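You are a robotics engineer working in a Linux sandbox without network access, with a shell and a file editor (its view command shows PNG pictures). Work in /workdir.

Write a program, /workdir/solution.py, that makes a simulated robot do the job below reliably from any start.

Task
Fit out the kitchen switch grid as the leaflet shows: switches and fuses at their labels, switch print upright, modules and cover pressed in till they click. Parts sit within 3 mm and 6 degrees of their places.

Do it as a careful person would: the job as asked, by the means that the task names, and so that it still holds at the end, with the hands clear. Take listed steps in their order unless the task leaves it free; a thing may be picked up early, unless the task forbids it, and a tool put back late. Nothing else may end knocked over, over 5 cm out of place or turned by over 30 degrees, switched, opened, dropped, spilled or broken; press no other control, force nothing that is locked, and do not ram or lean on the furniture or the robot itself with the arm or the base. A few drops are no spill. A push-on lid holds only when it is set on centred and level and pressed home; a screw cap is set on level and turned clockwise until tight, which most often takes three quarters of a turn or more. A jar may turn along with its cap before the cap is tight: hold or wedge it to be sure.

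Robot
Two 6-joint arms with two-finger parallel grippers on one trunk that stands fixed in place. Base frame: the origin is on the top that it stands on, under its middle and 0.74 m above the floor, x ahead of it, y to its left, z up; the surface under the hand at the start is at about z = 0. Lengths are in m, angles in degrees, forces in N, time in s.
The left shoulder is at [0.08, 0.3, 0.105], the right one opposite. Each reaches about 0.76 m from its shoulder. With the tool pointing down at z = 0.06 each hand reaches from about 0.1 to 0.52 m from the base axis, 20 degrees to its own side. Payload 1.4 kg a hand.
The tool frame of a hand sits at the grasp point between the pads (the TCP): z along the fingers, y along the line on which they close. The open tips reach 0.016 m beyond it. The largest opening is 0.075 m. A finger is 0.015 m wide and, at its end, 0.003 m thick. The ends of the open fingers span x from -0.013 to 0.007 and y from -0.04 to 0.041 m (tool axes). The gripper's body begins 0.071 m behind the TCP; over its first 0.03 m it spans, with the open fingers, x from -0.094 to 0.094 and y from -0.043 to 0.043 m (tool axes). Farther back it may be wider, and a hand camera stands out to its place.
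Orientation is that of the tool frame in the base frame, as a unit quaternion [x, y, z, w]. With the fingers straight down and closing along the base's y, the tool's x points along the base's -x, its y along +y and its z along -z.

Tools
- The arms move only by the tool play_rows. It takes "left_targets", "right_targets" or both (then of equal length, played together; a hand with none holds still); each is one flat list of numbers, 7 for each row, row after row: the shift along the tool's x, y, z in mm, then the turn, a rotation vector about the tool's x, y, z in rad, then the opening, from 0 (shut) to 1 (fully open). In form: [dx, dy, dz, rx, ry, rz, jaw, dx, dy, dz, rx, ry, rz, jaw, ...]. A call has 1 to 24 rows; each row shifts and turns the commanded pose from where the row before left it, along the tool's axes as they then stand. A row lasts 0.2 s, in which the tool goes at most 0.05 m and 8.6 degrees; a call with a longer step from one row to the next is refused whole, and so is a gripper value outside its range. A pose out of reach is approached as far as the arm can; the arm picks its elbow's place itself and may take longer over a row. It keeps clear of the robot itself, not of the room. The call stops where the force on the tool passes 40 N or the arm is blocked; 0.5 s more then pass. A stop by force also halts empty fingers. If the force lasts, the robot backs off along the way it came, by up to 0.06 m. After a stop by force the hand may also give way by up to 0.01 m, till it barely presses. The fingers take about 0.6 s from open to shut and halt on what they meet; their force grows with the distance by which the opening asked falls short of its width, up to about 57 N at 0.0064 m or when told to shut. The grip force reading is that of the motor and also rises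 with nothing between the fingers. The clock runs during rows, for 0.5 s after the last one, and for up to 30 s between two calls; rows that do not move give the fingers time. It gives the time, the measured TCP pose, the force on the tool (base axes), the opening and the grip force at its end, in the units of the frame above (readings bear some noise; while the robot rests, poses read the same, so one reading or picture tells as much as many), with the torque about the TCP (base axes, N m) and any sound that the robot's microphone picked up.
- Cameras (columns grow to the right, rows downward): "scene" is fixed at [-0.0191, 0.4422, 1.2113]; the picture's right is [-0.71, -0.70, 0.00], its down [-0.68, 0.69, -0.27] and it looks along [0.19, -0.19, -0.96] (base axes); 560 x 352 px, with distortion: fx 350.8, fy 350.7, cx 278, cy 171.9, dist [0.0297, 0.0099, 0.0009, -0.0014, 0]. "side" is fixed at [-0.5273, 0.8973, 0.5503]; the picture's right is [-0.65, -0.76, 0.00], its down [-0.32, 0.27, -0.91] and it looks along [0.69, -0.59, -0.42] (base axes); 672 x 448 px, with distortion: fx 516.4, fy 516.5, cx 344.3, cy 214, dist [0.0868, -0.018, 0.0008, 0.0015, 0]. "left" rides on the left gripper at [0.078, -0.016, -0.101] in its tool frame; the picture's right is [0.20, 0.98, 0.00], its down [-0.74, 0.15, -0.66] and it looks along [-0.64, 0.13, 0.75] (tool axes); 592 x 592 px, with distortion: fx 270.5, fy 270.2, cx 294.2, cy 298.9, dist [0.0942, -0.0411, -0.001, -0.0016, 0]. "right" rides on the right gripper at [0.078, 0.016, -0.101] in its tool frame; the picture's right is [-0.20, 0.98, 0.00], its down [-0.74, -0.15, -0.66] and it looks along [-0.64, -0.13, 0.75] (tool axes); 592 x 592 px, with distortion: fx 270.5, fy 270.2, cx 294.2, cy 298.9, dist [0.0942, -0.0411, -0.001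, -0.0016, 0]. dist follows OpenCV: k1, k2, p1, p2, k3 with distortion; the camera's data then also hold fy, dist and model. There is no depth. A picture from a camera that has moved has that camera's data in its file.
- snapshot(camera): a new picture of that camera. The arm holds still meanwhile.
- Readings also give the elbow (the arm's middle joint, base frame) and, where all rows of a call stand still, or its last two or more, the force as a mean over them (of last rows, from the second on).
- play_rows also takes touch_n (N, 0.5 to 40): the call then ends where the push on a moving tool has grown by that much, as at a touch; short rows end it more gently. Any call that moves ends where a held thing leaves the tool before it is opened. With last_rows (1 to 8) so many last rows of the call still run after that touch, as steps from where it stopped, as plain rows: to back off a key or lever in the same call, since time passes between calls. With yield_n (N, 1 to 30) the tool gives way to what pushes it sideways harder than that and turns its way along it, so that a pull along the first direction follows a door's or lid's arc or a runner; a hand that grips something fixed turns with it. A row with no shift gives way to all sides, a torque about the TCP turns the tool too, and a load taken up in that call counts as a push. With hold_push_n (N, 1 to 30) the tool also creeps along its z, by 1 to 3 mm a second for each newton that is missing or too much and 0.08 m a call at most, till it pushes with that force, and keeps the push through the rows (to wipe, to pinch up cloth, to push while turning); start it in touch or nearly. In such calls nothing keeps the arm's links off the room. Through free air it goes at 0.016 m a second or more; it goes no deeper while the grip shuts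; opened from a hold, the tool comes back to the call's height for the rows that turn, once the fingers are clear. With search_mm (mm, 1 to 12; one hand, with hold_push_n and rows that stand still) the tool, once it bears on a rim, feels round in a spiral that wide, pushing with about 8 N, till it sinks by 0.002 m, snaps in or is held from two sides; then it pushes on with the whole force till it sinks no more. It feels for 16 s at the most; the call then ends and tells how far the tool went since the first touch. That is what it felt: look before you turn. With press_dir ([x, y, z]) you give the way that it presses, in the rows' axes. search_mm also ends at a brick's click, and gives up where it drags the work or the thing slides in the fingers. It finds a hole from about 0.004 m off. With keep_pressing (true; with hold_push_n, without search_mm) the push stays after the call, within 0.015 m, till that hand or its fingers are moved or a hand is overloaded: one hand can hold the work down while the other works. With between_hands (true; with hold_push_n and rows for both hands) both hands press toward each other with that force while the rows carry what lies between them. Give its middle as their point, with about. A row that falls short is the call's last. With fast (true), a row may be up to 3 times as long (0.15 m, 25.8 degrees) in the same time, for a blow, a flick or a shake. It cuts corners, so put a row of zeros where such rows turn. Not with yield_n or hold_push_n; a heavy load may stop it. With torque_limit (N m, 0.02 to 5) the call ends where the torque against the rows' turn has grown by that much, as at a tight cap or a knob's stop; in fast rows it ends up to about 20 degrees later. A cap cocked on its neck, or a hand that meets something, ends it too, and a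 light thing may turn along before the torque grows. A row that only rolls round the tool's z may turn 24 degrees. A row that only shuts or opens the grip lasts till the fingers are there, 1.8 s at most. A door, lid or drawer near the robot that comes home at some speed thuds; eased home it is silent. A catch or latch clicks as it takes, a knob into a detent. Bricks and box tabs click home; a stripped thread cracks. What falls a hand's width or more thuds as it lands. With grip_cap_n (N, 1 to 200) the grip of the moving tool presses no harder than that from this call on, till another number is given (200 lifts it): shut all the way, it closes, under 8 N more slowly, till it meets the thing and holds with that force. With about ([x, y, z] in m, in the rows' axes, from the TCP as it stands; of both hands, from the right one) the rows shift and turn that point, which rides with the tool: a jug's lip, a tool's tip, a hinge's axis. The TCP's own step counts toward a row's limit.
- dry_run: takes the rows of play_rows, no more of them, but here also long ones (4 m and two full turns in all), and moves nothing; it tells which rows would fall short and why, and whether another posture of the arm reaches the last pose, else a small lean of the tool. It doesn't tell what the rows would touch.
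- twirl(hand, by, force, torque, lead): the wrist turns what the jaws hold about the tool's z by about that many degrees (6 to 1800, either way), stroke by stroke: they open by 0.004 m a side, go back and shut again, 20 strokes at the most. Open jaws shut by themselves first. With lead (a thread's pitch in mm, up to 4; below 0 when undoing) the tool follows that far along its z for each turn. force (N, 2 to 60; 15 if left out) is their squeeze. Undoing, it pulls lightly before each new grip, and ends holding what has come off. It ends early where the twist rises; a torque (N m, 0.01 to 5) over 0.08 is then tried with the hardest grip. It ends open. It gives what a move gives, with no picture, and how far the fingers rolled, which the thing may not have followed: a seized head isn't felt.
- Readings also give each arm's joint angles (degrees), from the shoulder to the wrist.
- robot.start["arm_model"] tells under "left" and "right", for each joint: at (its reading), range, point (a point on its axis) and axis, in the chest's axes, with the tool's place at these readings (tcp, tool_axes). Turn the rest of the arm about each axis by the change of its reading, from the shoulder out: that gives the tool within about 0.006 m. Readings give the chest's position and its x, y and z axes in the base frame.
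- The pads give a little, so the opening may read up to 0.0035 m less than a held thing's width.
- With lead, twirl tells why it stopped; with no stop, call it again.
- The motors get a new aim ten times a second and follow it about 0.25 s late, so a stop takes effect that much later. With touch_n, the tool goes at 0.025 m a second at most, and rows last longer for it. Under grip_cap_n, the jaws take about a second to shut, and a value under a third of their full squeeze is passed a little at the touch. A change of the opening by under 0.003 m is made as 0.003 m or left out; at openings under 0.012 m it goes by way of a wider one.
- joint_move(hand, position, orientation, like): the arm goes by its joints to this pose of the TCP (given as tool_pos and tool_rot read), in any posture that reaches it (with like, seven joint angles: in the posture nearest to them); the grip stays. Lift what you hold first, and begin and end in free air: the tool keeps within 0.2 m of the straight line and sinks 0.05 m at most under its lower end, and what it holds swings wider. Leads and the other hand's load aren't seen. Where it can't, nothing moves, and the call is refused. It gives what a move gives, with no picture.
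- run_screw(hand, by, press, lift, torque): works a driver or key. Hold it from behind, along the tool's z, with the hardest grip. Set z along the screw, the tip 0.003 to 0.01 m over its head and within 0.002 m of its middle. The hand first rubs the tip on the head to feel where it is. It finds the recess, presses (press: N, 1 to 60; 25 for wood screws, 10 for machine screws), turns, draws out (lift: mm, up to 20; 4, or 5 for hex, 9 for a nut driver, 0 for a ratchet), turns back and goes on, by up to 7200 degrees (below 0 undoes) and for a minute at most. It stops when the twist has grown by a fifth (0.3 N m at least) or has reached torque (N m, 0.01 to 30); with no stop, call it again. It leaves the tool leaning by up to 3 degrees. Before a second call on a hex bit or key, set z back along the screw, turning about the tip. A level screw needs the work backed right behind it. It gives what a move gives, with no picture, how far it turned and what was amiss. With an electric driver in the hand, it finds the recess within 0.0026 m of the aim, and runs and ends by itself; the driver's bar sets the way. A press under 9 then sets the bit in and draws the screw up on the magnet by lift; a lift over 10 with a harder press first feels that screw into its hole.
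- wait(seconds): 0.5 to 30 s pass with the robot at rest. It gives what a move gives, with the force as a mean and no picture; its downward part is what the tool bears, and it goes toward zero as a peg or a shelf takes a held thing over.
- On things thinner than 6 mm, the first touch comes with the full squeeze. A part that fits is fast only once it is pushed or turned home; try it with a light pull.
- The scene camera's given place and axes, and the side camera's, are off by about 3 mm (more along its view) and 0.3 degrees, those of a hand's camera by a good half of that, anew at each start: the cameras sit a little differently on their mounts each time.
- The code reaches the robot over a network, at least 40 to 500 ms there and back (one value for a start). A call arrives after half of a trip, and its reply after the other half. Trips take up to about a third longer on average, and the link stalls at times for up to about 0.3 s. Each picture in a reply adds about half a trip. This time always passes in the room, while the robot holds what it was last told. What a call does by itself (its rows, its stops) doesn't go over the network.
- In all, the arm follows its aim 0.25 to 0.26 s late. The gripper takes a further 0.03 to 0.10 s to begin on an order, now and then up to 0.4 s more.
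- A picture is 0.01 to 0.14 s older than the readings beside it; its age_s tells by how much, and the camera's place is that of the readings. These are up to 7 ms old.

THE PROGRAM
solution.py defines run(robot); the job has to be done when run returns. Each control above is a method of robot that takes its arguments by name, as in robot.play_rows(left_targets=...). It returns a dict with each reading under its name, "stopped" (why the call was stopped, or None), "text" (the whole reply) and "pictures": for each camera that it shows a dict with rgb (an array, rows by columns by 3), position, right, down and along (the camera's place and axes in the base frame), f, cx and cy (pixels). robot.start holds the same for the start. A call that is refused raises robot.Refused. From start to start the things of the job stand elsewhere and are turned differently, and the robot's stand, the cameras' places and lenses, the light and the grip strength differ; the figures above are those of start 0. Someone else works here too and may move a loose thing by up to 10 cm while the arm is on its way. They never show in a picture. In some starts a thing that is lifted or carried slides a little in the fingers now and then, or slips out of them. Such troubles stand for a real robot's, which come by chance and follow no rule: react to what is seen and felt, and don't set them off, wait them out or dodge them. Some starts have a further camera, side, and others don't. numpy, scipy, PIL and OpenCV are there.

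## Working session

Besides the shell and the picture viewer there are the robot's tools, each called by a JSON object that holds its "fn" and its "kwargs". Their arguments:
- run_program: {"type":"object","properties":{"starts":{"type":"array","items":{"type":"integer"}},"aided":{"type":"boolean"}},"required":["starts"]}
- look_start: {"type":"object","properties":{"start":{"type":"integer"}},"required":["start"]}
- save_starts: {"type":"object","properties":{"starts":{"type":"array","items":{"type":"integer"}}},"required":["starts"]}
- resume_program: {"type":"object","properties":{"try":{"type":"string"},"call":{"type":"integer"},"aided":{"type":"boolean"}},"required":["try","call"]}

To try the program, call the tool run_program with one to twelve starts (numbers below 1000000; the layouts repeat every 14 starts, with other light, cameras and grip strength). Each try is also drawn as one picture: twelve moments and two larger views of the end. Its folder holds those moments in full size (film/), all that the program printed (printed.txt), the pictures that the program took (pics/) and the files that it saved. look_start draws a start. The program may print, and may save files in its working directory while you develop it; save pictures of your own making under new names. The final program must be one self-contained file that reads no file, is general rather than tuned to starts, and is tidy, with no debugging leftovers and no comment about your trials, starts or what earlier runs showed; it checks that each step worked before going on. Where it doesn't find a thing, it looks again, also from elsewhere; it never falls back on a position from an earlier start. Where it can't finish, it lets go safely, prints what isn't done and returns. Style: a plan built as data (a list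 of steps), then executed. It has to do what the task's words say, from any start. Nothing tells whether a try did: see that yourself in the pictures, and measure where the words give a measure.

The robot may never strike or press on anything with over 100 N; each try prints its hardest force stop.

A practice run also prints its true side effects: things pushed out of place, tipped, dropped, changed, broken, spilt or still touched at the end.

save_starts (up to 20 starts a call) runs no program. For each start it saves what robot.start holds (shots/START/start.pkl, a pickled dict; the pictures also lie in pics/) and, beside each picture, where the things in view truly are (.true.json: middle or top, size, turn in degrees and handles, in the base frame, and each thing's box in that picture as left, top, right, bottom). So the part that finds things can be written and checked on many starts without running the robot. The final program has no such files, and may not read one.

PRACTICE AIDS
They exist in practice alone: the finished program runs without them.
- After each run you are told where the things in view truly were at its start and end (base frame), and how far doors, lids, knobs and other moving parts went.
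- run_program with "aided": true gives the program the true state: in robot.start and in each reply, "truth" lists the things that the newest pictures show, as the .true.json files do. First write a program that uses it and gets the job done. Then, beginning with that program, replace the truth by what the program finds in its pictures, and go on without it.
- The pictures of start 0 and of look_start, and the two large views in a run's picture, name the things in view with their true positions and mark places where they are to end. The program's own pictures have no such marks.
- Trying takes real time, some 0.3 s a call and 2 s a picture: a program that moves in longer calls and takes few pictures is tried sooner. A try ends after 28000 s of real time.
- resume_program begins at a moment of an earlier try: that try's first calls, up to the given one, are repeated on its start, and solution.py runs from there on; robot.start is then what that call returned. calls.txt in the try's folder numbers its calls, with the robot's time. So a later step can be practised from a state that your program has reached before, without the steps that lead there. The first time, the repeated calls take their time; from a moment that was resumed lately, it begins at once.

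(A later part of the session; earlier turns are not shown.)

```bash
cd /workdir && wc -l parts/*.py && cat parts/10_geometry.py parts/20_shapes.py
```

```text
   94 parts/10_geometry.py
  185 parts/20_shapes.py
  227 parts/30_vision.py
  176 parts/40_things.py
  237 parts/50_arm.py
  205 parts/60_eyes.py
  177 parts/65_finder.py
  389 parts/70_job.py
 1690 total
"""Fits out the kitchen switch grid as its leaflet shows.

Parts are found by colour and measured by fitting edge models to the hand cameras' pictures. The same
fits calibrate the arms. Lengths are in m, except the drawings of the things, which are in mm.
"""
import itertools
from collections import namedtuple
from contextlib import suppress
from functools import cached_property

import cv2
import numpy as np
from scipy.spatial import ConvexHull
from scipy.spatial.transform import Rotation

MM = 1e-3
DEG = np.pi / 180


class Trouble(Exception):
    """A step did not go as intended."""


# ---------------------------------------------------------------- geometry

def skew(v):
    return np.array([[0, -v[2], v[1]], [v[2], 0, -v[0]], [-v[1], v[0], 0.0]])


def rot(v):
    return cv2.Rodrigues(np.asarray(v, float))[0]


def rotvec(R):
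    return Rotation.from_matrix(R).as_rotvec()


def pose(R=None, p=(0, 0, 0)):
    T = np.eye(4)
    T[:3, 3] = p
    if R is not None:
        T[:3, :3] = R
    return T


def shift(x=0, y=0, z=0):
    return pose(p=(x, y, z))


def turn(x=0, y=0, z=0):
    return pose(rot((x, y, z)))


def inv(T):
    return pose(T[:3, :3].T, -T[:3, :3].T @ T[:3, 3])


def move(T, points):
    return np.asarray(points, float) @ T[:3, :3].T + T[:3, 3]


def twist(x):
    return pose(rot(x[3:]), x[:3])


def untwist(T):
    return np.r_[T[:3, 3], rotvec(T[:3, :3])]


def adjoint(T):
    R = T[:3, :3]
    return np.block([[R, skew(T[:3, 3]) @ R], [np.zeros((3, 3)), R]])


def spread(*sigma):
    """Covariance of a pose from three deviations in mm and three in degrees."""
    return np.diag(np.r_[np.array(sigma[:3]) * MM, np.array(sigma[3:]) * DEG] ** 2)


def carried(cov, T):
    """A pose covariance as seen from the frame in which its own frame stands at T."""
    return adjoint(T) @ cov @ adjoint(T).T


def yaw_of(T):
    return np.arctan2(T[1, 0], T[0, 0])


def apart(A, B):
    """Distance and angle between two poses."""
    x = untwist(inv(A) @ B)
    return np.linalg.norm(x[:3]), np.linalg.norm(x[3:])


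# ---------------------------------------------------------------- drawings of the things (mm)

def ring(a, b, z, x=0, y=0):
    return [(x - a, y - b, z), (x + a, y - b, z), (x + a, y + b, z), (x - a, y + b, z)]


def lattice(xs, ys, z=0):
    return np.stack(np.meshgrid(xs, ys, z), -1).reshape(-1, 3)


class Shape:
    """Convex solids, which hide what lies behind them, and short pieces of the edges that show."""

    def __init__(self):
        self.corners, self.solids = [], []
        self.points, self.steps, self.weights = np.zeros((0, 3)), np.zeros((0, 3)), np.zeros(0)

    def line(self, a, b, weight=1.0, piece=3.0):
        a, b = np.array(a, float), np.array(b, float)
        n = max(1, round(np.linalg.norm(b - a) / piece))
        self.points = np.vstack([self.points, (a + np.outer((np.arange(n) + 0.5) / n, b - a)) * MM])
        self.steps = np.vstack([self.steps, np.tile((b - a) * MM / n, (n, 1))])
        self.weights = np.r_[self.weights, [weight] * n]

    def loop(self, points, weight=1.0):
        for a, b in zip(points, points[1:] + points[:1]):
            self.line(a, b, weight)

    def solid(self, points):
        points = np.array(points, float) * MM
        self.corners.append(points)
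        self.solids.append(np.unique(ConvexHull(points).equations.round(7), axis=0))

    def block(self, low, top, weights=(1, 1, 1)):
        """A solid between two rings; weights are those of its lower, upright and upper edges."""
        self.solid(low + top)
        if weights[0]:
            self.loop(low, weights[0])
        for a, b in zip(low, top) if weights[1] else ():
            self.line(a, b, weights[1])
        if weights[2]:
            self.loop(top, weights[2])

    def plus(self, other, T, weight=1.0):
        both = Shape()
        both.corners = self.corners + [move(T, c) for c in other.corners]
        both.solids = self.solids + other.placed(T)
        both.points = np.vstack([self.points, move(T, other.points)])
        both.steps = np.vstack([self.steps, other.steps @ T[:3, :3].T])
        both.weights = np.r_[self.weights, other.weights * weight]
        return both

    def placed(self, T):
        return [planes @ inv(T) for planes in self.solids]


PITCH, ROW = 26, 34                  # the grid's slots
GRID_TOP = 44                        # over the bench
BODY, FLANGE, HEAD = 20, 22.5, 34    # heights on a module
STEM, CAP = 20, 29.2                 # heights on a fuse carrier
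RAILS = 16                           # on which frame and cover lie


def draw_fingers(opening):
    s = Shape()
    for side in (1, -1):
        def at(*points):
            return [(x, side * (y + opening / 2 / MM), z) for x, y, z in points]
        tip = at((5.9, 0, 16), (5.9, 3, 16), (-6.4, 3, 15.3), (-6.4, 0, 15.3))
        knee = at((6.2, 1, -11.3), (6.2, 7.7, -11.3), (-28.6, 7.7, -11.3), (-28.6, 1, -11.3))
        root = at((6.8, 2.6, -58), (6.8, 26.5, -58), (-67.5, 26.5, -58), (-67.5, 2.6, -58))
        back, belly = at((6.5, 18.5, -38), (-52.5, 2.1, -40))
        s.solid(tip + knee)
        s.solid(knee + root)
        s.line(tip[0], tip[1], 3, piece=1.5)
        for a, b in ((tip[0], tip[3]), (tip[1], knee[1]), (knee[1], back), (tip[3], belly)):
            s.line(a, b, piece=1.5)
    s.solid(ring(40, 90, -56, -25) + ring(40, 90, -150, -25))
    return s


def draw_grid():
    """Origin in the middle of the top; x runs along the rows as the labels read, y towards the switches."""
    s = Shape()
    half_x, half_y, slot_x, slot_y, lead, deep = 100, 70, 10.93, 19.4, 1.12, 1.66
    for a, b in zip(ring(half_x, half_y, 0), ring(half_x, half_y, -30)):
        s.line(a, b, 0.5)
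    s.loop(ring(half_x, half_y, 0))
    s.loop(ring(half_x, half_y, -30), 0.2)
    s.solid(ring(half_x, half_y, -3) + ring(half_x, half_y, -30))
    columns = (np.arange(6) - 2.5) * PITCH
    xs = [-half_x] + [x + d for x in columns for d in (-slot_x, slot_x)] + [half_x]
    ys = [-half_y] + [y + d for y in (-ROW, ROW) for d in (-slot_y, slot_y)] + [half_y]
    walls = [(x0, x1, -half_y, half_y) for x0, x1 in zip(xs[::2], xs[1::2])]
    walls += [(-half_x, half_x, y0, y1) for y0, y1 in zip(ys[::2], ys[1::2])]
    for x0, x1, y0, y1 in walls:
        a, b, x, y = (x1 - x0) / 2, (y1 - y0) / 2, (x0 + x1) / 2, (y0 + y1) / 2
        s.solid(ring(a - lead, b - lead, 0, x, y) + ring(a, b, -deep, x, y) + ring(a, b, -30, x, y))
    for x in columns:
        for y in (-ROW, ROW):
            s.loop(ring(slot_x, slot_y, -deep, x, y), 0.7)
            s.loop(ring(slot_x + lead, slot_y + lead, 0, x, y), 0.3)
        s.loop(ring(12.06, 5.05, 0.25, x, 5.45))
    s.line((-78, -10.5, 0.25), (78, -10.5, 0.25))
    for side in (-1, 1):
        s.line((78 * side, -10.5, 0.25), (78 * side, 0, 0.25))
        for y in (-ROW, ROW):
            s.loop([(89 * side + 4 * np.cos(a), y + 4 * np.sin(a), 0) for a in np.arange(8) * np.pi / 4])
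    return s


def draw_module():
    s = Shape()
    s.block(ring(10.4, 19.1, 0), ring(10.4, 19.1, BODY), (1, 1, 0))
    s.block(ring(12.45, 23, BODY), ring(12.45, 23, FLANGE))
    return s


def draw_switch():
    """The rocker's raised, printed half lies towards y."""
    s = draw_module()
    s.block(ring(11.7, 17.2, FLANGE), ring(11.7, 17.2, HEAD - 1.3), (0.2, 1, 0.6))
    s.block(ring(11.7, 17.2, HEAD - 1.3), ring(10.4, 15.9, HEAD), (0, 0, 0.6))
    s.block(ring(9.4, 14.2, HEAD), ring(9.4, 14.2, 35.5)[:2] + ring(9.4, 14.2, 38.8)[2:], (0.2, 1, 1))
    return s


def draw_holder():
    s = draw_module()
    s.block(ring(11.7, 17.2, FLANGE), ring(11.7, 17.2, HEAD), (0.2, 1, 1))
    s.solids.pop()
    s.solid(ring(11.7, 17.2, FLANGE) + ring(11.7, 17.2, HEAD - 2))
    for side in (-1, 1):
        s.solid(ring(2.65, 17.2, HEAD, 9.05 * side) + ring(3.15, 17.2, HEAD - 1.4, 8.55 * side))
        s.solid(ring(11.7, 1.05, HEAD, 0, 16.15 * side) + ring(11.7, 1.7, HEAD - 1.4, 0, 15.5 * side))
    s.loop(ring(5.4, 13.8, HEAD - 1.4))
    s.loop(ring(6.4, 15.1, HEAD), 0.5)
    return s


def draw_carrier():
    s = Shape()
    s.block(ring(4.85, 13.58, 0), ring(4.85, 13.58, STEM), (1, 1, 0))
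    s.block(ring(7.62, 15.3, STEM), ring(7.62, 15.3, CAP))
    for x in (-4.85, 4.85):
        s.loop([(x, -12.5, 3.5), (x, 12.5, 3.5), (x, 12.5, 9.9), (x, -12.5, 9.9)])
        for y in (-7.12, 7.12):
            s.line((x, y, 3.5), (x, y, 9.9))
    return s


# Each letter's advance and strokes, in hundredths of the type size.
LETTERS = {
    "1": (56, [(9, 52), (30, 65), (30, 5)], [(8, 5), (51, 5)]),
    "3": (56, [(10, 53), (17, 63), (28, 65), (40, 61), (42, 50), (35, 39), (23, 36), (37, 33), (45, 22), (41, 9), (28, 4),
               (15, 7), (9, 19)]),
    "5": (56, [(47, 64), (16, 64), (13, 35), (22, 41), (33, 41), (44, 33), (46, 20), (40, 8), (27, 4), (16, 7), (10, 17)]),
    "A": (72, [(9, 2), (36, 66), (63, 2)], [(18, 23), (54, 23)]),
    " ": (24,),
}


def draw_rating(text):
    """The strokes of the print on a fuse carrier's cap, along its y."""
    starts = np.cumsum([0] + [LETTERS[letter][0] for letter in text])
    size = min(0.133, 22.6 / starts[-1]) * MM
    return [np.array([(35 - y, x + start - starts[-1] / 2, 0) for x, y in stroke]) * size
            for letter, start in zip(text, starts) for stroke in LETTERS[letter][1:]]


def draw_plate(half_x, half_y, thick):
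    s = Shape()
    window_x, window_y = 77.8, 17.8
    for a, b, y in ((half_x, half_y, 0), (window_x, window_y, ROW), (window_x, window_y, -ROW)):
        s.loop(ring(a, b, thick, 0, y))
        s.loop(ring(a, b, 0, 0, y), 0.7)
    bars = [(half_x, ROW - window_y, 0, 0)]
    for side in (-1, 1):
        bars.append((half_x, (half_y - ROW - window_y) / 2, 0, side * (half_y + ROW + window_y) / 2))
        bars.append(((half_x - window_x) / 2, half_y, side * (half_x + window_x) / 2, 0))
    for a, b, x, y in bars:
        s.solid(ring(a, b, 0, x, y) + ring(a, b, thick, x, y))
    return s
```

```bash
cd /workdir && cat parts/30_vision.py parts/40_things.py
```

```text
# ---------------------------------------------------------------- seeing

# Ranges of log brightness, red over green and green over blue, each relative to the bench's wood.
COLOURS = {
    "wood": ((-1.3, 0.5), (-0.06, 0.08), (-0.08, 0.14)),
    "red": ((-1.8, 0.4), (0.42, 2.0), (-0.35, 0.25)),
    "brown": ((-1.7, 0.1), (0.12, 0.38), (-0.15, 0.35)),
    "yellow": ((-1.4, 0.5), (-0.15, 0.25), (0.45, 2.5)),
    "green": ((-1.8, 0.3), (-1.3, -0.33), (-0.15, 0.6)),
    "blue": ((-1.8, 0.3), (-0.9, -0.18), (-1.3, -0.44)),
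    "black": ((-3.0, -0.7), (-0.24, -0.03), (-0.38, -0.1)),
    "grey": ((-1.1, 0.05), (-0.24, -0.06), (-0.36, -0.14)),
    "white": ((-0.45, 1.2), (-0.24, -0.06), (-0.36, -0.13)),
    "light": ((-0.9, 1.2), (-0.24, -0.05), (-0.38, -0.12)),
    "plain": ((-3.0, 1.2), (-0.24, -0.05), (-0.38, -0.12)),
}
COLOUR_FADE = np.array([0.15, 0.04, 0.04], np.float32)

Fit = namedtuple("Fit", "T info score")


def sample(image, uv):
    flat = uv.reshape(-1, 2).astype(np.float32)
    padded = np.vstack([flat, np.zeros((-len(flat) % 1024, 2), np.float32)]).reshape(-1, 1024, 2)
    out = cv2.remap(image, padded, None, cv2.INTER_LINEAR, borderMode=cv2.BORDER_REPLICATE)
    return out.reshape((-1,) + image.shape[2:])[:len(flat)].reshape(uv.shape[:-1] + image.shape[2:])


def hidden(points, eye, solids, grow):
    """Which points have one of the solids, grown by so much, between them and the eye."""
    out = np.zeros(len(points), bool)
    for planes in solids:
        a = planes[:, :3] @ points.T + (planes[:, 3:] - grow)
        b = planes[:, :3] @ eye[:, None] + (planes[:, 3:] - grow)
        cut = a / np.where(a == b, 1, a - b)
        enter = np.where((a > 0) & (b <= 0), cut, 0).max(0)
        leave = np.where((a <= 0) & (b > 0), cut, 1).min(0)
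        out |= (enter < leave) & ~((a > 0) & (b > 0)).any(0)
    return out


def edge_field(image, blur):
    """Per pixel, how clearly an edge runs there, as the cosine and sine of twice its normal's angle."""
    soft = cv2.GaussianBlur(image, (0, 0), blur)
    gain = blur / 8 / (4 + 0.05 * soft.mean(2, keepdims=True))
    gx, gy = cv2.Sobel(soft, -1, 1, 0) * gain, cv2.Sobel(soft, -1, 0, 1) * gain
    xx, xy, yy = (gx * gx).sum(2), (gx * gy).sum(2), (gy * gy).sum(2)
    return np.stack([xx - yy, 2 * xy], -1) / (xx + yy + 0.5)[..., None]


def edge_code(along):
    """What edge_field reads on an edge that runs this way."""
    x, y = along[..., 0], along[..., 1]
    return np.stack([y * y - x * x, -2 * x * y], -1) / (x * x + y * y + 1e-12)[..., None]


def camera_pose(picture):
    axes = np.array([picture["right"], picture["down"], picture["along"]]).T
    return pose(Rotation.from_matrix(axes).as_matrix(), picture["position"])


class View:
    """A picture, the camera's pose T and the solids (in the camera's frame) that stand in its way."""

    def __init__(self, picture, T=None, blockers=()):
        self.rgb = np.asarray(picture["rgb"])
        self.focal = np.array([picture["f"], picture.get("fy", picture["f"])])
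        self.centre = np.array([picture["cx"], picture["cy"]])
        self.dist = picture.get("dist", (0,) * 5)
        self.T = camera_pose(picture) if T is None else T
        self.blockers = list(blockers)
        self.fields = {}

    @cached_property
    def image(self):
        return cv2.GaussianBlur(self.rgb.astype(np.float32), (0, 0), 0.6)

    @cached_property
    def wood(self):
        points = move(inv(self.T), lattice(np.linspace(0.03, 0.5, 40), np.linspace(-0.8, 0.8, 120)))
        points = points[self.sees(points)]
        points = points[np.argsort(np.linalg.norm(points, axis=1))[:1500]]
        tones = self.tones(sample(self.image, self.pixels(points)), 0) if len(points) else np.zeros((0, 3))
        tones = tones[(tones[:, 2] > 0.2) & (tones[:, 2] < 0.6) & (tones[:, 1] < 0.36)]
        if len(tones) < 10:
            return np.array([4.8, 0.19, 0.33], np.float32)
        return np.r_[np.percentile(tones[:, 0], 65), np.median(tones[:, 1:], 0)].astype(np.float32)

    def tones(self, rgb, reference=None):
        log = np.log(rgb + 8)
        tones = np.stack([log.mean(-1), log[..., 0] - log[..., 1], log[..., 1] - log[..., 2]], -1)
        return tones - (self.wood if reference is None else reference)

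    def likeness(self, rgb, colour):
        low, high = np.array(COLOURS[colour], np.float32).T
        tones = self.tones(rgb)
        if high[2] < 0:
            high = high - np.clip(tones[..., :1], 0, 0.3) * np.float32((0, 0, 0.35))    # glare bleaches the wood
        return np.exp(-0.5 * (((tones - np.clip(tones, low, high)) / COLOUR_FADE) ** 2).sum(-1))

    def field(self, colour, blur):
        """The blurred likeness to a colour or, for None, the edge field."""
        if (colour, blur) not in self.fields:
            self.fields[colour, blur] = (edge_field(self.image, blur) if colour is None else
                                         cv2.GaussianBlur(self.likeness(self.image, colour), (0, 0), blur))
        return self.fields[colour, blur]

    def pixels(self, points):
        x, y = (np.clip(points[..., k] / np.maximum(points[..., 2], 1e-3), -1.4, 1.4) for k in (0, 1))
        k1, k2, p1, p2, k3 = self.dist
        r2 = x * x + y * y
        g = 1 + r2 * (k1 + r2 * (k2 + r2 * k3))
        return np.stack([x * g + 2 * p1 * x * y + p2 * (r2 + 2 * x * x),
                         y * g + p1 * (r2 + 2 * y * y) + 2 * p2 * x * y], -1) * self.focal + self.centre

    def sees(self, points):
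        uv = self.pixels(points)
        seen = (points[:, 2] > 0.02) & (uv > 3).all(1) & (uv < np.array(self.rgb.shape[1::-1]) - 4).all(1)
        seen[seen] = ~hidden(points[seen], np.zeros(3), self.blockers, 0.3 * MM)
        return seen

    def shown(self, shape, T):
        """The numbers of the edge pieces that show when the shape stands at T in the camera's frame."""
        index = np.flatnonzero(self.sees(move(T, shape.points)) & (shape.weights > 0))
        return index[~hidden(shape.points[index], inv(T)[:3, 3], shape.solids, -0.15 * MM)]

    def tones_at(self, points):
        return self.tones(sample(self.image, self.pixels(points)))

    def outline(self, shape, T, grow=0):
        """The pixels that the shape covers at T, with so many more or fewer all round."""
        inside = np.zeros(self.rgb.shape[:2], np.uint8)
        for corners in shape.corners:
            hull = cv2.convexHull((self.pixels(move(T, corners)) * 8).round().astype(np.int32))
            cv2.fillConvexPoly(inside, hull, 1, shift=3)
        return (cv2.dilate if grow > 0 else cv2.erode)(inside, np.ones((2 * abs(grow) + 1,) * 2))

    def stands_out(self, shape, T, colour):
        """How much more of the colour shows within the shape's outline than round it."""
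        like = self.field(colour, 0.5)
        rim = self.outline(shape, T, 4) - self.outline(shape, T, 1)
        return cv2.mean(like, self.outline(shape, T, -1))[0] - cv2.mean(like, rim)[0]

    def drift(self, earlier, mask, reach=20):
        """By how many pixels the edges under a mask have moved since an earlier view."""
        pattern = (earlier.field(None, 1) * mask[..., None])[reach:-reach, reach:-reach]
        score = cv2.resize(cv2.matchTemplate(self.field(None, 1), pattern, cv2.TM_CCORR), None, fx=5, fy=5,
                           interpolation=cv2.INTER_CUBIC)
        return np.linalg.norm(np.array(cv2.minMaxLoc(score)[3]) - len(score) // 2) / 5

    def edges_near(self, uv, along, reach):
        """Normals of the given edge pieces, and offsets and strengths of the picture's edges along them."""
        normal = along[:, ::-1] * (-1, 1) / (np.linalg.norm(along, axis=1, keepdims=True) + 1e-9)
        offsets = np.arange(-reach - 1, reach + 1.01, 0.5)
        spots = (uv[:, None, None] + offsets[:, None, None] * normal[:, None, None]
                 + np.linspace(-0.4, 0.4, 5)[:, None] * along[:, None, None])
        profile = sample(self.image, spots).mean(2)
        slope = np.linalg.norm(profile[:, 2:] - profile[:, :-2], axis=2) / np.sqrt(3)
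        before, here, after = slope[:, :-2], slope[:, 1:-1], slope[:, 2:]
        strength = np.maximum(here - 0.8, 0) / (1.5 + 0.03 * profile[:, 2:-2].mean(2))
        strength *= (here > before) & (here >= after)
        offsets = offsets[2:-2] + 0.25 * (before - after) / np.minimum(before - 2 * here + after, -1e-6)
        best = np.argsort(-strength, axis=1)[:, :4]
        strength = np.take_along_axis(strength, best, 1)
        return normal, np.where(strength > 0, np.take_along_axis(offsets, best, 1), 0), strength / (1 + strength)

    def refine(self, shape, T, prior, cov, stages=((4, 1.5), (2.5, 0.8), (2, 0.5))):
        """Fits the shape's edges to the picture from T on, given a prior pose and its covariance."""
        stiffness = np.linalg.inv(cov)
        for reach, sigma in stages:
            index = self.shown(shape, T)
            if len(index) < 12:
                return Fit(prior, np.zeros((6, 6)), 0.0)
            points, steps = shape.points[index], shape.steps[index]
            uv = self.pixels(move(T, points))
            along = self.pixels(move(T, points + steps / 2)) - self.pixels(move(T, points - steps / 2))
            normal, offsets, strength = self.edges_near(uv, along, reach)
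            weights = shape.weights[index] * np.minimum(1, np.linalg.norm(along, axis=1) / 5)
            J = np.stack([((self.pixels(move(T @ twist(d), points)) - uv) * normal).sum(1) / 1e-5
                          for d in np.eye(6) * 1e-5], 1)
            x, gone = np.zeros(6), untwist(inv(prior) @ T)
            for _ in range(6):
                share = strength * np.exp(-0.5 * ((offsets - (J @ x)[:, None]) / sigma) ** 2)
                share *= (weights / (4 * sigma ** 2) / (share.sum(1) + 0.15))[:, None]
                info = J.T @ (J * share.sum(1)[:, None])
                x = np.linalg.solve(info + stiffness, J.T @ (share * offsets).sum(1) - stiffness @ gone)
            T = T @ twist(x)
        matched = (strength * np.exp(-0.5 * ((offsets - (J @ x)[:, None]) / 0.7) ** 2)).max(1)
        return Fit(T, info, matched @ weights / weights.sum())

    def search(self, shape, T, cov, paint=(), blurs=(3, 2, 1.5, 1, 1), tries=400):
        """Random search, coarse to fine, for the pose near T at which edges and paint match best."""
        index = self.shown(shape, T)
        if len(index) < 12:
            return T
        index = index[np.linspace(0, len(index) - 1, min(200, len(index))).astype(int)]
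        points, steps, weights = shape.points[index], shape.steps[index], shape.weights[index]
        paint = [(colour, spots[self.sees(move(T, spots))]) for colour, spots in paint]
        random, mean = np.random.default_rng(0), np.zeros(6)
        for k, blur in enumerate(blurs):
            x = random.multivariate_normal(mean, cov, tries * (1 if k else 3), method="eigh")
            x[0] = mean
            R = (T[:3, :3] @ Rotation.from_rotvec(x[:, 3:]).as_matrix()).transpose(0, 2, 1)
            origin = move(T, x[:, :3])[:, None]
            uv = self.pixels(points @ R + origin)
            code = edge_code(self.pixels((points + steps) @ R + origin) - uv)
            score = (sample(self.field(None, blur), uv) * code).sum(-1) @ weights / weights.sum()
            for colour, spots in paint:
                if len(spots):
                    score += sample(self.field(colour, blur), self.pixels(spots @ R + origin)).mean(1) / 3
            order = np.argsort(-score)
            mean, cov = x[order[:10]].mean(0), 0.25 * cov + 0.8 * np.cov(x[order[:tries // 20]].T)
        return T @ twist(mean)

    def track(self, shape, T, cov, paint=(), **search):
        """The better of two fits: one from T itself and one from where a search leads."""
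        starts = (T, self.search(shape, T, cov, paint, **search))
        return max((self.refine(shape, start, T, cov) for start in starts), key=lambda fit: fit.score)

    def plan(self, middle, half, step):
        """The picture laid flat on the level plane through a point (rows along y), and where it is seen."""
        xs, ys = (np.arange(-round(h / step), round(h / step) + 1) * step for h in np.broadcast_to(half, 2))
        points = move(inv(self.T), lattice(xs, ys) + middle)
        flat = sample(self.image, self.pixels(points)).reshape(len(ys), len(xs), 3)
        return flat, self.sees(points).reshape(flat.shape[:2])


# ---------------------------------------------------------------- the things and how to find them

# pose: the tool's, in the thing's frame; cost: of fitting the thing so; askew: by how much the jaws must turn it.
Grip = namedtuple("Grip", "pose width lean cost askew", defaults=(0,))
DOWN = pose(np.diag([-1, 1, -1]))
TIP = 0.016                                          # of the fingers, beyond the TCP
NEVER = np.inf


def block_grips(end, tips, widths, offset, fit=lambda angle, lean: NEVER):
    """Grips on one end of a module or carrier. A positive lean lowers the camera; the fingers' sloping edge
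    is on the other side, so the offset moves them away from there."""
    for angle, lean in itertools.product((0, 180, 90, 270), (0, 10, -10, 20, -20, 30, -30, 40, -40, 50, -50, 70, 90)):
        tip = shift(offset * np.clip(1 - lean / 20, -1, 1.4) * MM, 0, -(tips + 6 * abs(np.sin(lean * DEG))) * MM)
        G = end @ turn(z=angle * DEG) @ DOWN @ tip @ turn(y=-lean * DEG) @ shift(z=-TIP)
        yield Grip(G, widths[angle % 180 > 0] * MM, lean, fit(angle, lean))


def loose_grips(tips):
    """Grips at a slant and off the middle, for a thing in a tight spot."""
    for angle, askew, lean, x in itertools.product((0, 90, 180, 270), (0, 20, -20, 40, -40), (0, -10, -20, -30, -40), (0, -7)):
        tip = shift(x * MM, 0, -(tips + 6 * abs(np.sin(lean * DEG))) * MM)
        G = turn(z=(angle + askew) * DEG) @ DOWN @ tip @ turn(y=-lean * DEG) @ shift(z=-TIP)
        yield Grip(G, 42 * MM, lean, NEVER, abs(askew) + 1)


def plate_grips():
    """Grips on the bar between a plate's windows and, only for bringing it nearer, on its rim."""
    bars = [(x, 0, 0, 32.4, abs(x) / 10) for x in (0, -15, 15)]
    bars += [(0, 62 * side, 0, 21, NEVER) for side in (-1, 1)]
    bars += [(90 * side, y, 90, 24, NEVER) for side in (-1, 1) for y in (-ROW, ROW)]
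    for (x, y, across, width, cost), angle, lean in itertools.product(bars, (0, 180), (0, 10, -10, 20, -20, 30, -30)):
        tip = shift(x * MM, y * MM, 3 * abs(np.sin(lean * DEG)) * MM)
        G = tip @ turn(z=(across + angle) * DEG) @ DOWN @ turn(y=-lean * DEG) @ shift(z=-TIP)
        yield Grip(G, width * MM, lean, cost + abs(lean) / 10 if lean > -30 else NEVER)


def module_fit(angle, lean):
    return abs(lean) / 10 if angle % 180 == 0 and -10 <= lean <= 30 else NEVER


def carrier_fit(angle, lean):
    return abs(lean) / 10 if angle % 180 == 0 and -20 <= lean <= 30 else NEVER


OVER = turn(x=np.pi)
MODULE_GRIPS = [*block_grips(np.eye(4), FLANGE + 3, (34.4, 23.4), 3.5, module_fit), *loose_grips(FLANGE + 3),
                *block_grips(OVER, -14, (38.2, 20.8), 3.5)]
CARRIER_GRIPS = [*block_grips(np.eye(4), STEM + 1.5, (31, 16), 2, carrier_fit), *block_grips(OVER, -16, (27.8, 9.8), 0)]


def rocker(xs, ys):
    points = lattice(xs, ys, 37.15)
    return (points + np.outer(points[:, 1], (0, 0, 0.116))) * MM


def plate_face(z):
    return lattice(np.linspace(-90, 90, 13), (-62, 0, 62), z) * MM


# rests: the heights of its foot where it may lie; face: points on its top; sure: the least score of a sure fit; tilts: its turns when it lies on its
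# side or on its end.
Form = namedtuple("Form", "shape rests face sure grips tilts")
SWITCH = Form(draw_switch(), (0,), rocker(np.linspace(-7, 7, 6), np.linspace(-11, 11, 10)), 0.2, MODULE_GRIPS, (84, 79))
HOLDER = Form(draw_holder(), (0,), lattice((-9, 9), np.linspace(-15, 15, 12), HEAD) * MM, 0.42, MODULE_GRIPS, (84, 79))
CARRIER = Form(draw_carrier(), (8, 0), lattice(np.linspace(-6, 6, 9), np.linspace(-13, 13, 18), CAP) * MM, 0.2, CARRIER_GRIPS, (82, 86))
FRAME = Form(draw_plate(100, 71, 4), (RAILS, 0), plate_face(4), 0.3, list(plate_grips()), ())
COVER = Form(draw_plate(104, 74, 5), (RAILS, 0), plate_face(5), 0.3, list(plate_grips()), ())
GRID = Form(draw_grid(), (GRID_TOP,), None, 0.3, [], ())
POCKET = lattice((-2, 0, 2), np.linspace(-9, 9, 7), HEAD) * MM

Thing = namedtuple("Thing", "name form colour rating", defaults=(None,))
Find = namedtuple("Find", "W score colour")
BENCH = np.array([(0.03, -0.85), (0.53, 0.85)])


def hue(thing):
    return "plain" if thing.colour in ("black", "grey", "white") else thing.colour


def bounds(shape):
    corners = np.vstack(shape.corners)
    return corners.min(0), corners.max(0)


def middle(shape):
    return np.mean(bounds(shape), 0)


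def radius(shape):
    low, high = bounds(shape)
    return np.linalg.norm((high - low)[:2]) / 2


def rod(a, b, thickness):
    """A convex solid round the line from a to b."""
    ball = np.array([p for p in itertools.product((-1, 0, 1), repeat=3) if np.abs(p).sum() == 2]) * 0.85 * thickness
    return np.unique(ConvexHull(np.vstack([a + ball, b + ball])).equations.round(6), axis=0)


def spots(view, thing):
    """Places on the bench where a patch of the thing's colour and size shows, each with a score."""
    size = radius(thing.form.shape)
    step, z = size / 8, thing.form.rests[0] * MM + bounds(thing.form.shape)[1][2] * 0.75
    centre = np.r_[BENCH.mean(0), z]
    flat, seen = view.plan(centre, np.ptp(BENCH, axis=0) / 2 + size, step)
    like = view.likeness(flat, thing.colour) * seen
    core, surround = (cv2.GaussianBlur(like, (0, 0), s) / (cv2.GaussianBlur(seen.astype(np.float32), (0, 0), s) + 0.15)
                      for s in (2.7, 8))
    score = core - 1.2 * surround
    rows, columns = np.nonzero((score == cv2.dilate(score, np.ones((9, 9)))) & (score > 0.08))
    places = centre + np.c_[columns - score.shape[1] // 2, rows - score.shape[0] // 2, 0 * rows] * step
    found = [(s, p) for s, p in zip(score[rows, columns], places) if (p[:2] > BENCH[0]).all() and (p[:2] < BENCH[1]).all()]
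    return sorted(found, key=lambda spot: -spot[0])


def prints(view, text, centre, half, step=0.7 * MM):
    """Poses on the level plane through a point at which a rating's print shows, each with a score, best first."""
    flat, seen = view.plan(centre, half, step)
    ink = cv2.morphologyEx(np.log(flat[..., 2] + 25), cv2.MORPH_TOPHAT, np.ones((5, 5))) * seen
    yaws, size, scores = np.arange(36) * 10 * DEG, 18, []
    for yaw in yaws:
        pattern = np.zeros((4 * (2 * size + 1),) * 2, np.uint8)
        strokes = [(move(turn(z=yaw), stroke)[:, :2] / step * 4 + 4 * size + 1.5).round().astype(np.int32)
                   for stroke in draw_rating(text)]
        cv2.polylines(pattern, strokes, False, 255, 7)
        pattern = cv2.GaussianBlur(cv2.resize(np.float32(pattern), None, fx=0.25, fy=0.25, interpolation=cv2.INTER_AREA), (0, 0), 0.7)
        scores.append(cv2.matchTemplate(ink, pattern, cv2.TM_CCOEFF_NORMED))
    score = np.max(scores, 0) * (cv2.blur(ink, (21, 21)) > 0.02)[size:-size, size:-size]
    rows, columns = np.nonzero((score == cv2.dilate(score, np.ones((25, 25)))) & (score > 0.3))
    found = [(score[row, column], shift(*centre + np.array([column - score.shape[1] // 2, row - score.shape[0] // 2, 0]) * step)
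              @ turn(z=yaws[np.argmax([each[row, column] for each in scores])])) for row, column in zip(rows, columns)]
    return sorted(found, key=lambda find: -find[0])


def stencil(view, shape, W, centre, step, half):
    """What a plan of the view holds if the shape stands at W: its outline against a rim round it, and its edges."""
    eye = view.T[:3, 3]

    def flatten(points):
        rays = move(W, points) - eye
        return (eye + rays * (centre[2] - eye[2]) / rays[:, 2:] - centre)[:, :2] / step + half

    inside = np.zeros((2 * half + 1,) * 2, np.uint8)
    for corners in shape.corners:
        cv2.fillConvexPoly(inside, cv2.convexHull((flatten(corners) * 8).round().astype(np.int32)), 1, shift=3)
    rim = cv2.dilate(inside, np.ones((7, 7))) - inside
    out = np.zeros(inside.shape + (3,), np.float32)
    out[..., 0] = inside / max(inside.sum(), 1) - rim / max(rim.sum(), 1)
    index = np.flatnonzero(~hidden(shape.points, move(inv(W), eye), shape.solids, -0.15 * MM))
    uv, weights = flatten(shape.points[index]), shape.weights[index]
    code = edge_code(flatten(shape.points[index] + shape.steps[index]) - uv) * (weights / weights.sum())[:, None]
    column, row = np.clip(uv.round().astype(int), 0, 2 * half).T
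    np.add.at(out[..., 1:], (row, column), code)
    return out


def match(view, thing, place, rests, play=0.5, turns=18):
    """Rough poses of the thing near a place, best first; rests are the ways in which it may stand."""
    shape = thing.form.shape
    size = radius(shape)
    step, eye = size / 22, view.T[:3, 3]
    slant = min(np.linalg.norm((eye - place)[:2]) / (eye - place)[2], 3)
    half, margin = round((size + slant * np.ptp(bounds(shape), axis=0)[2]) / step) + 5, round(play * size / step)
    flat, seen = view.plan(place, (half + margin) * step, step)
    evidence = np.dstack([view.likeness(flat, hue(thing)) - 0.4, edge_field(flat, 1.1)]) * seen[..., None]
    finds = []
    for rest, yaw in itertools.product(rests, np.arange(turns) * np.pi / turns):
        W = shift(*place[:2]) @ turn(z=yaw - np.pi) @ rest
        pattern = stencil(view, shape, W, place, step, half)
        _, score, _, (u, v) = cv2.minMaxLoc(cv2.matchTemplate(evidence, pattern, cv2.TM_CCORR))
        colour = (evidence[v:v + 2 * half + 1, u:u + 2 * half + 1, 0] * pattern[..., 0]).sum()
        finds.append(Find(shift((u - margin) * step, (v - margin) * step) @ W, score, colour))
    return sorted(finds, key=lambda find: -find.score)
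```

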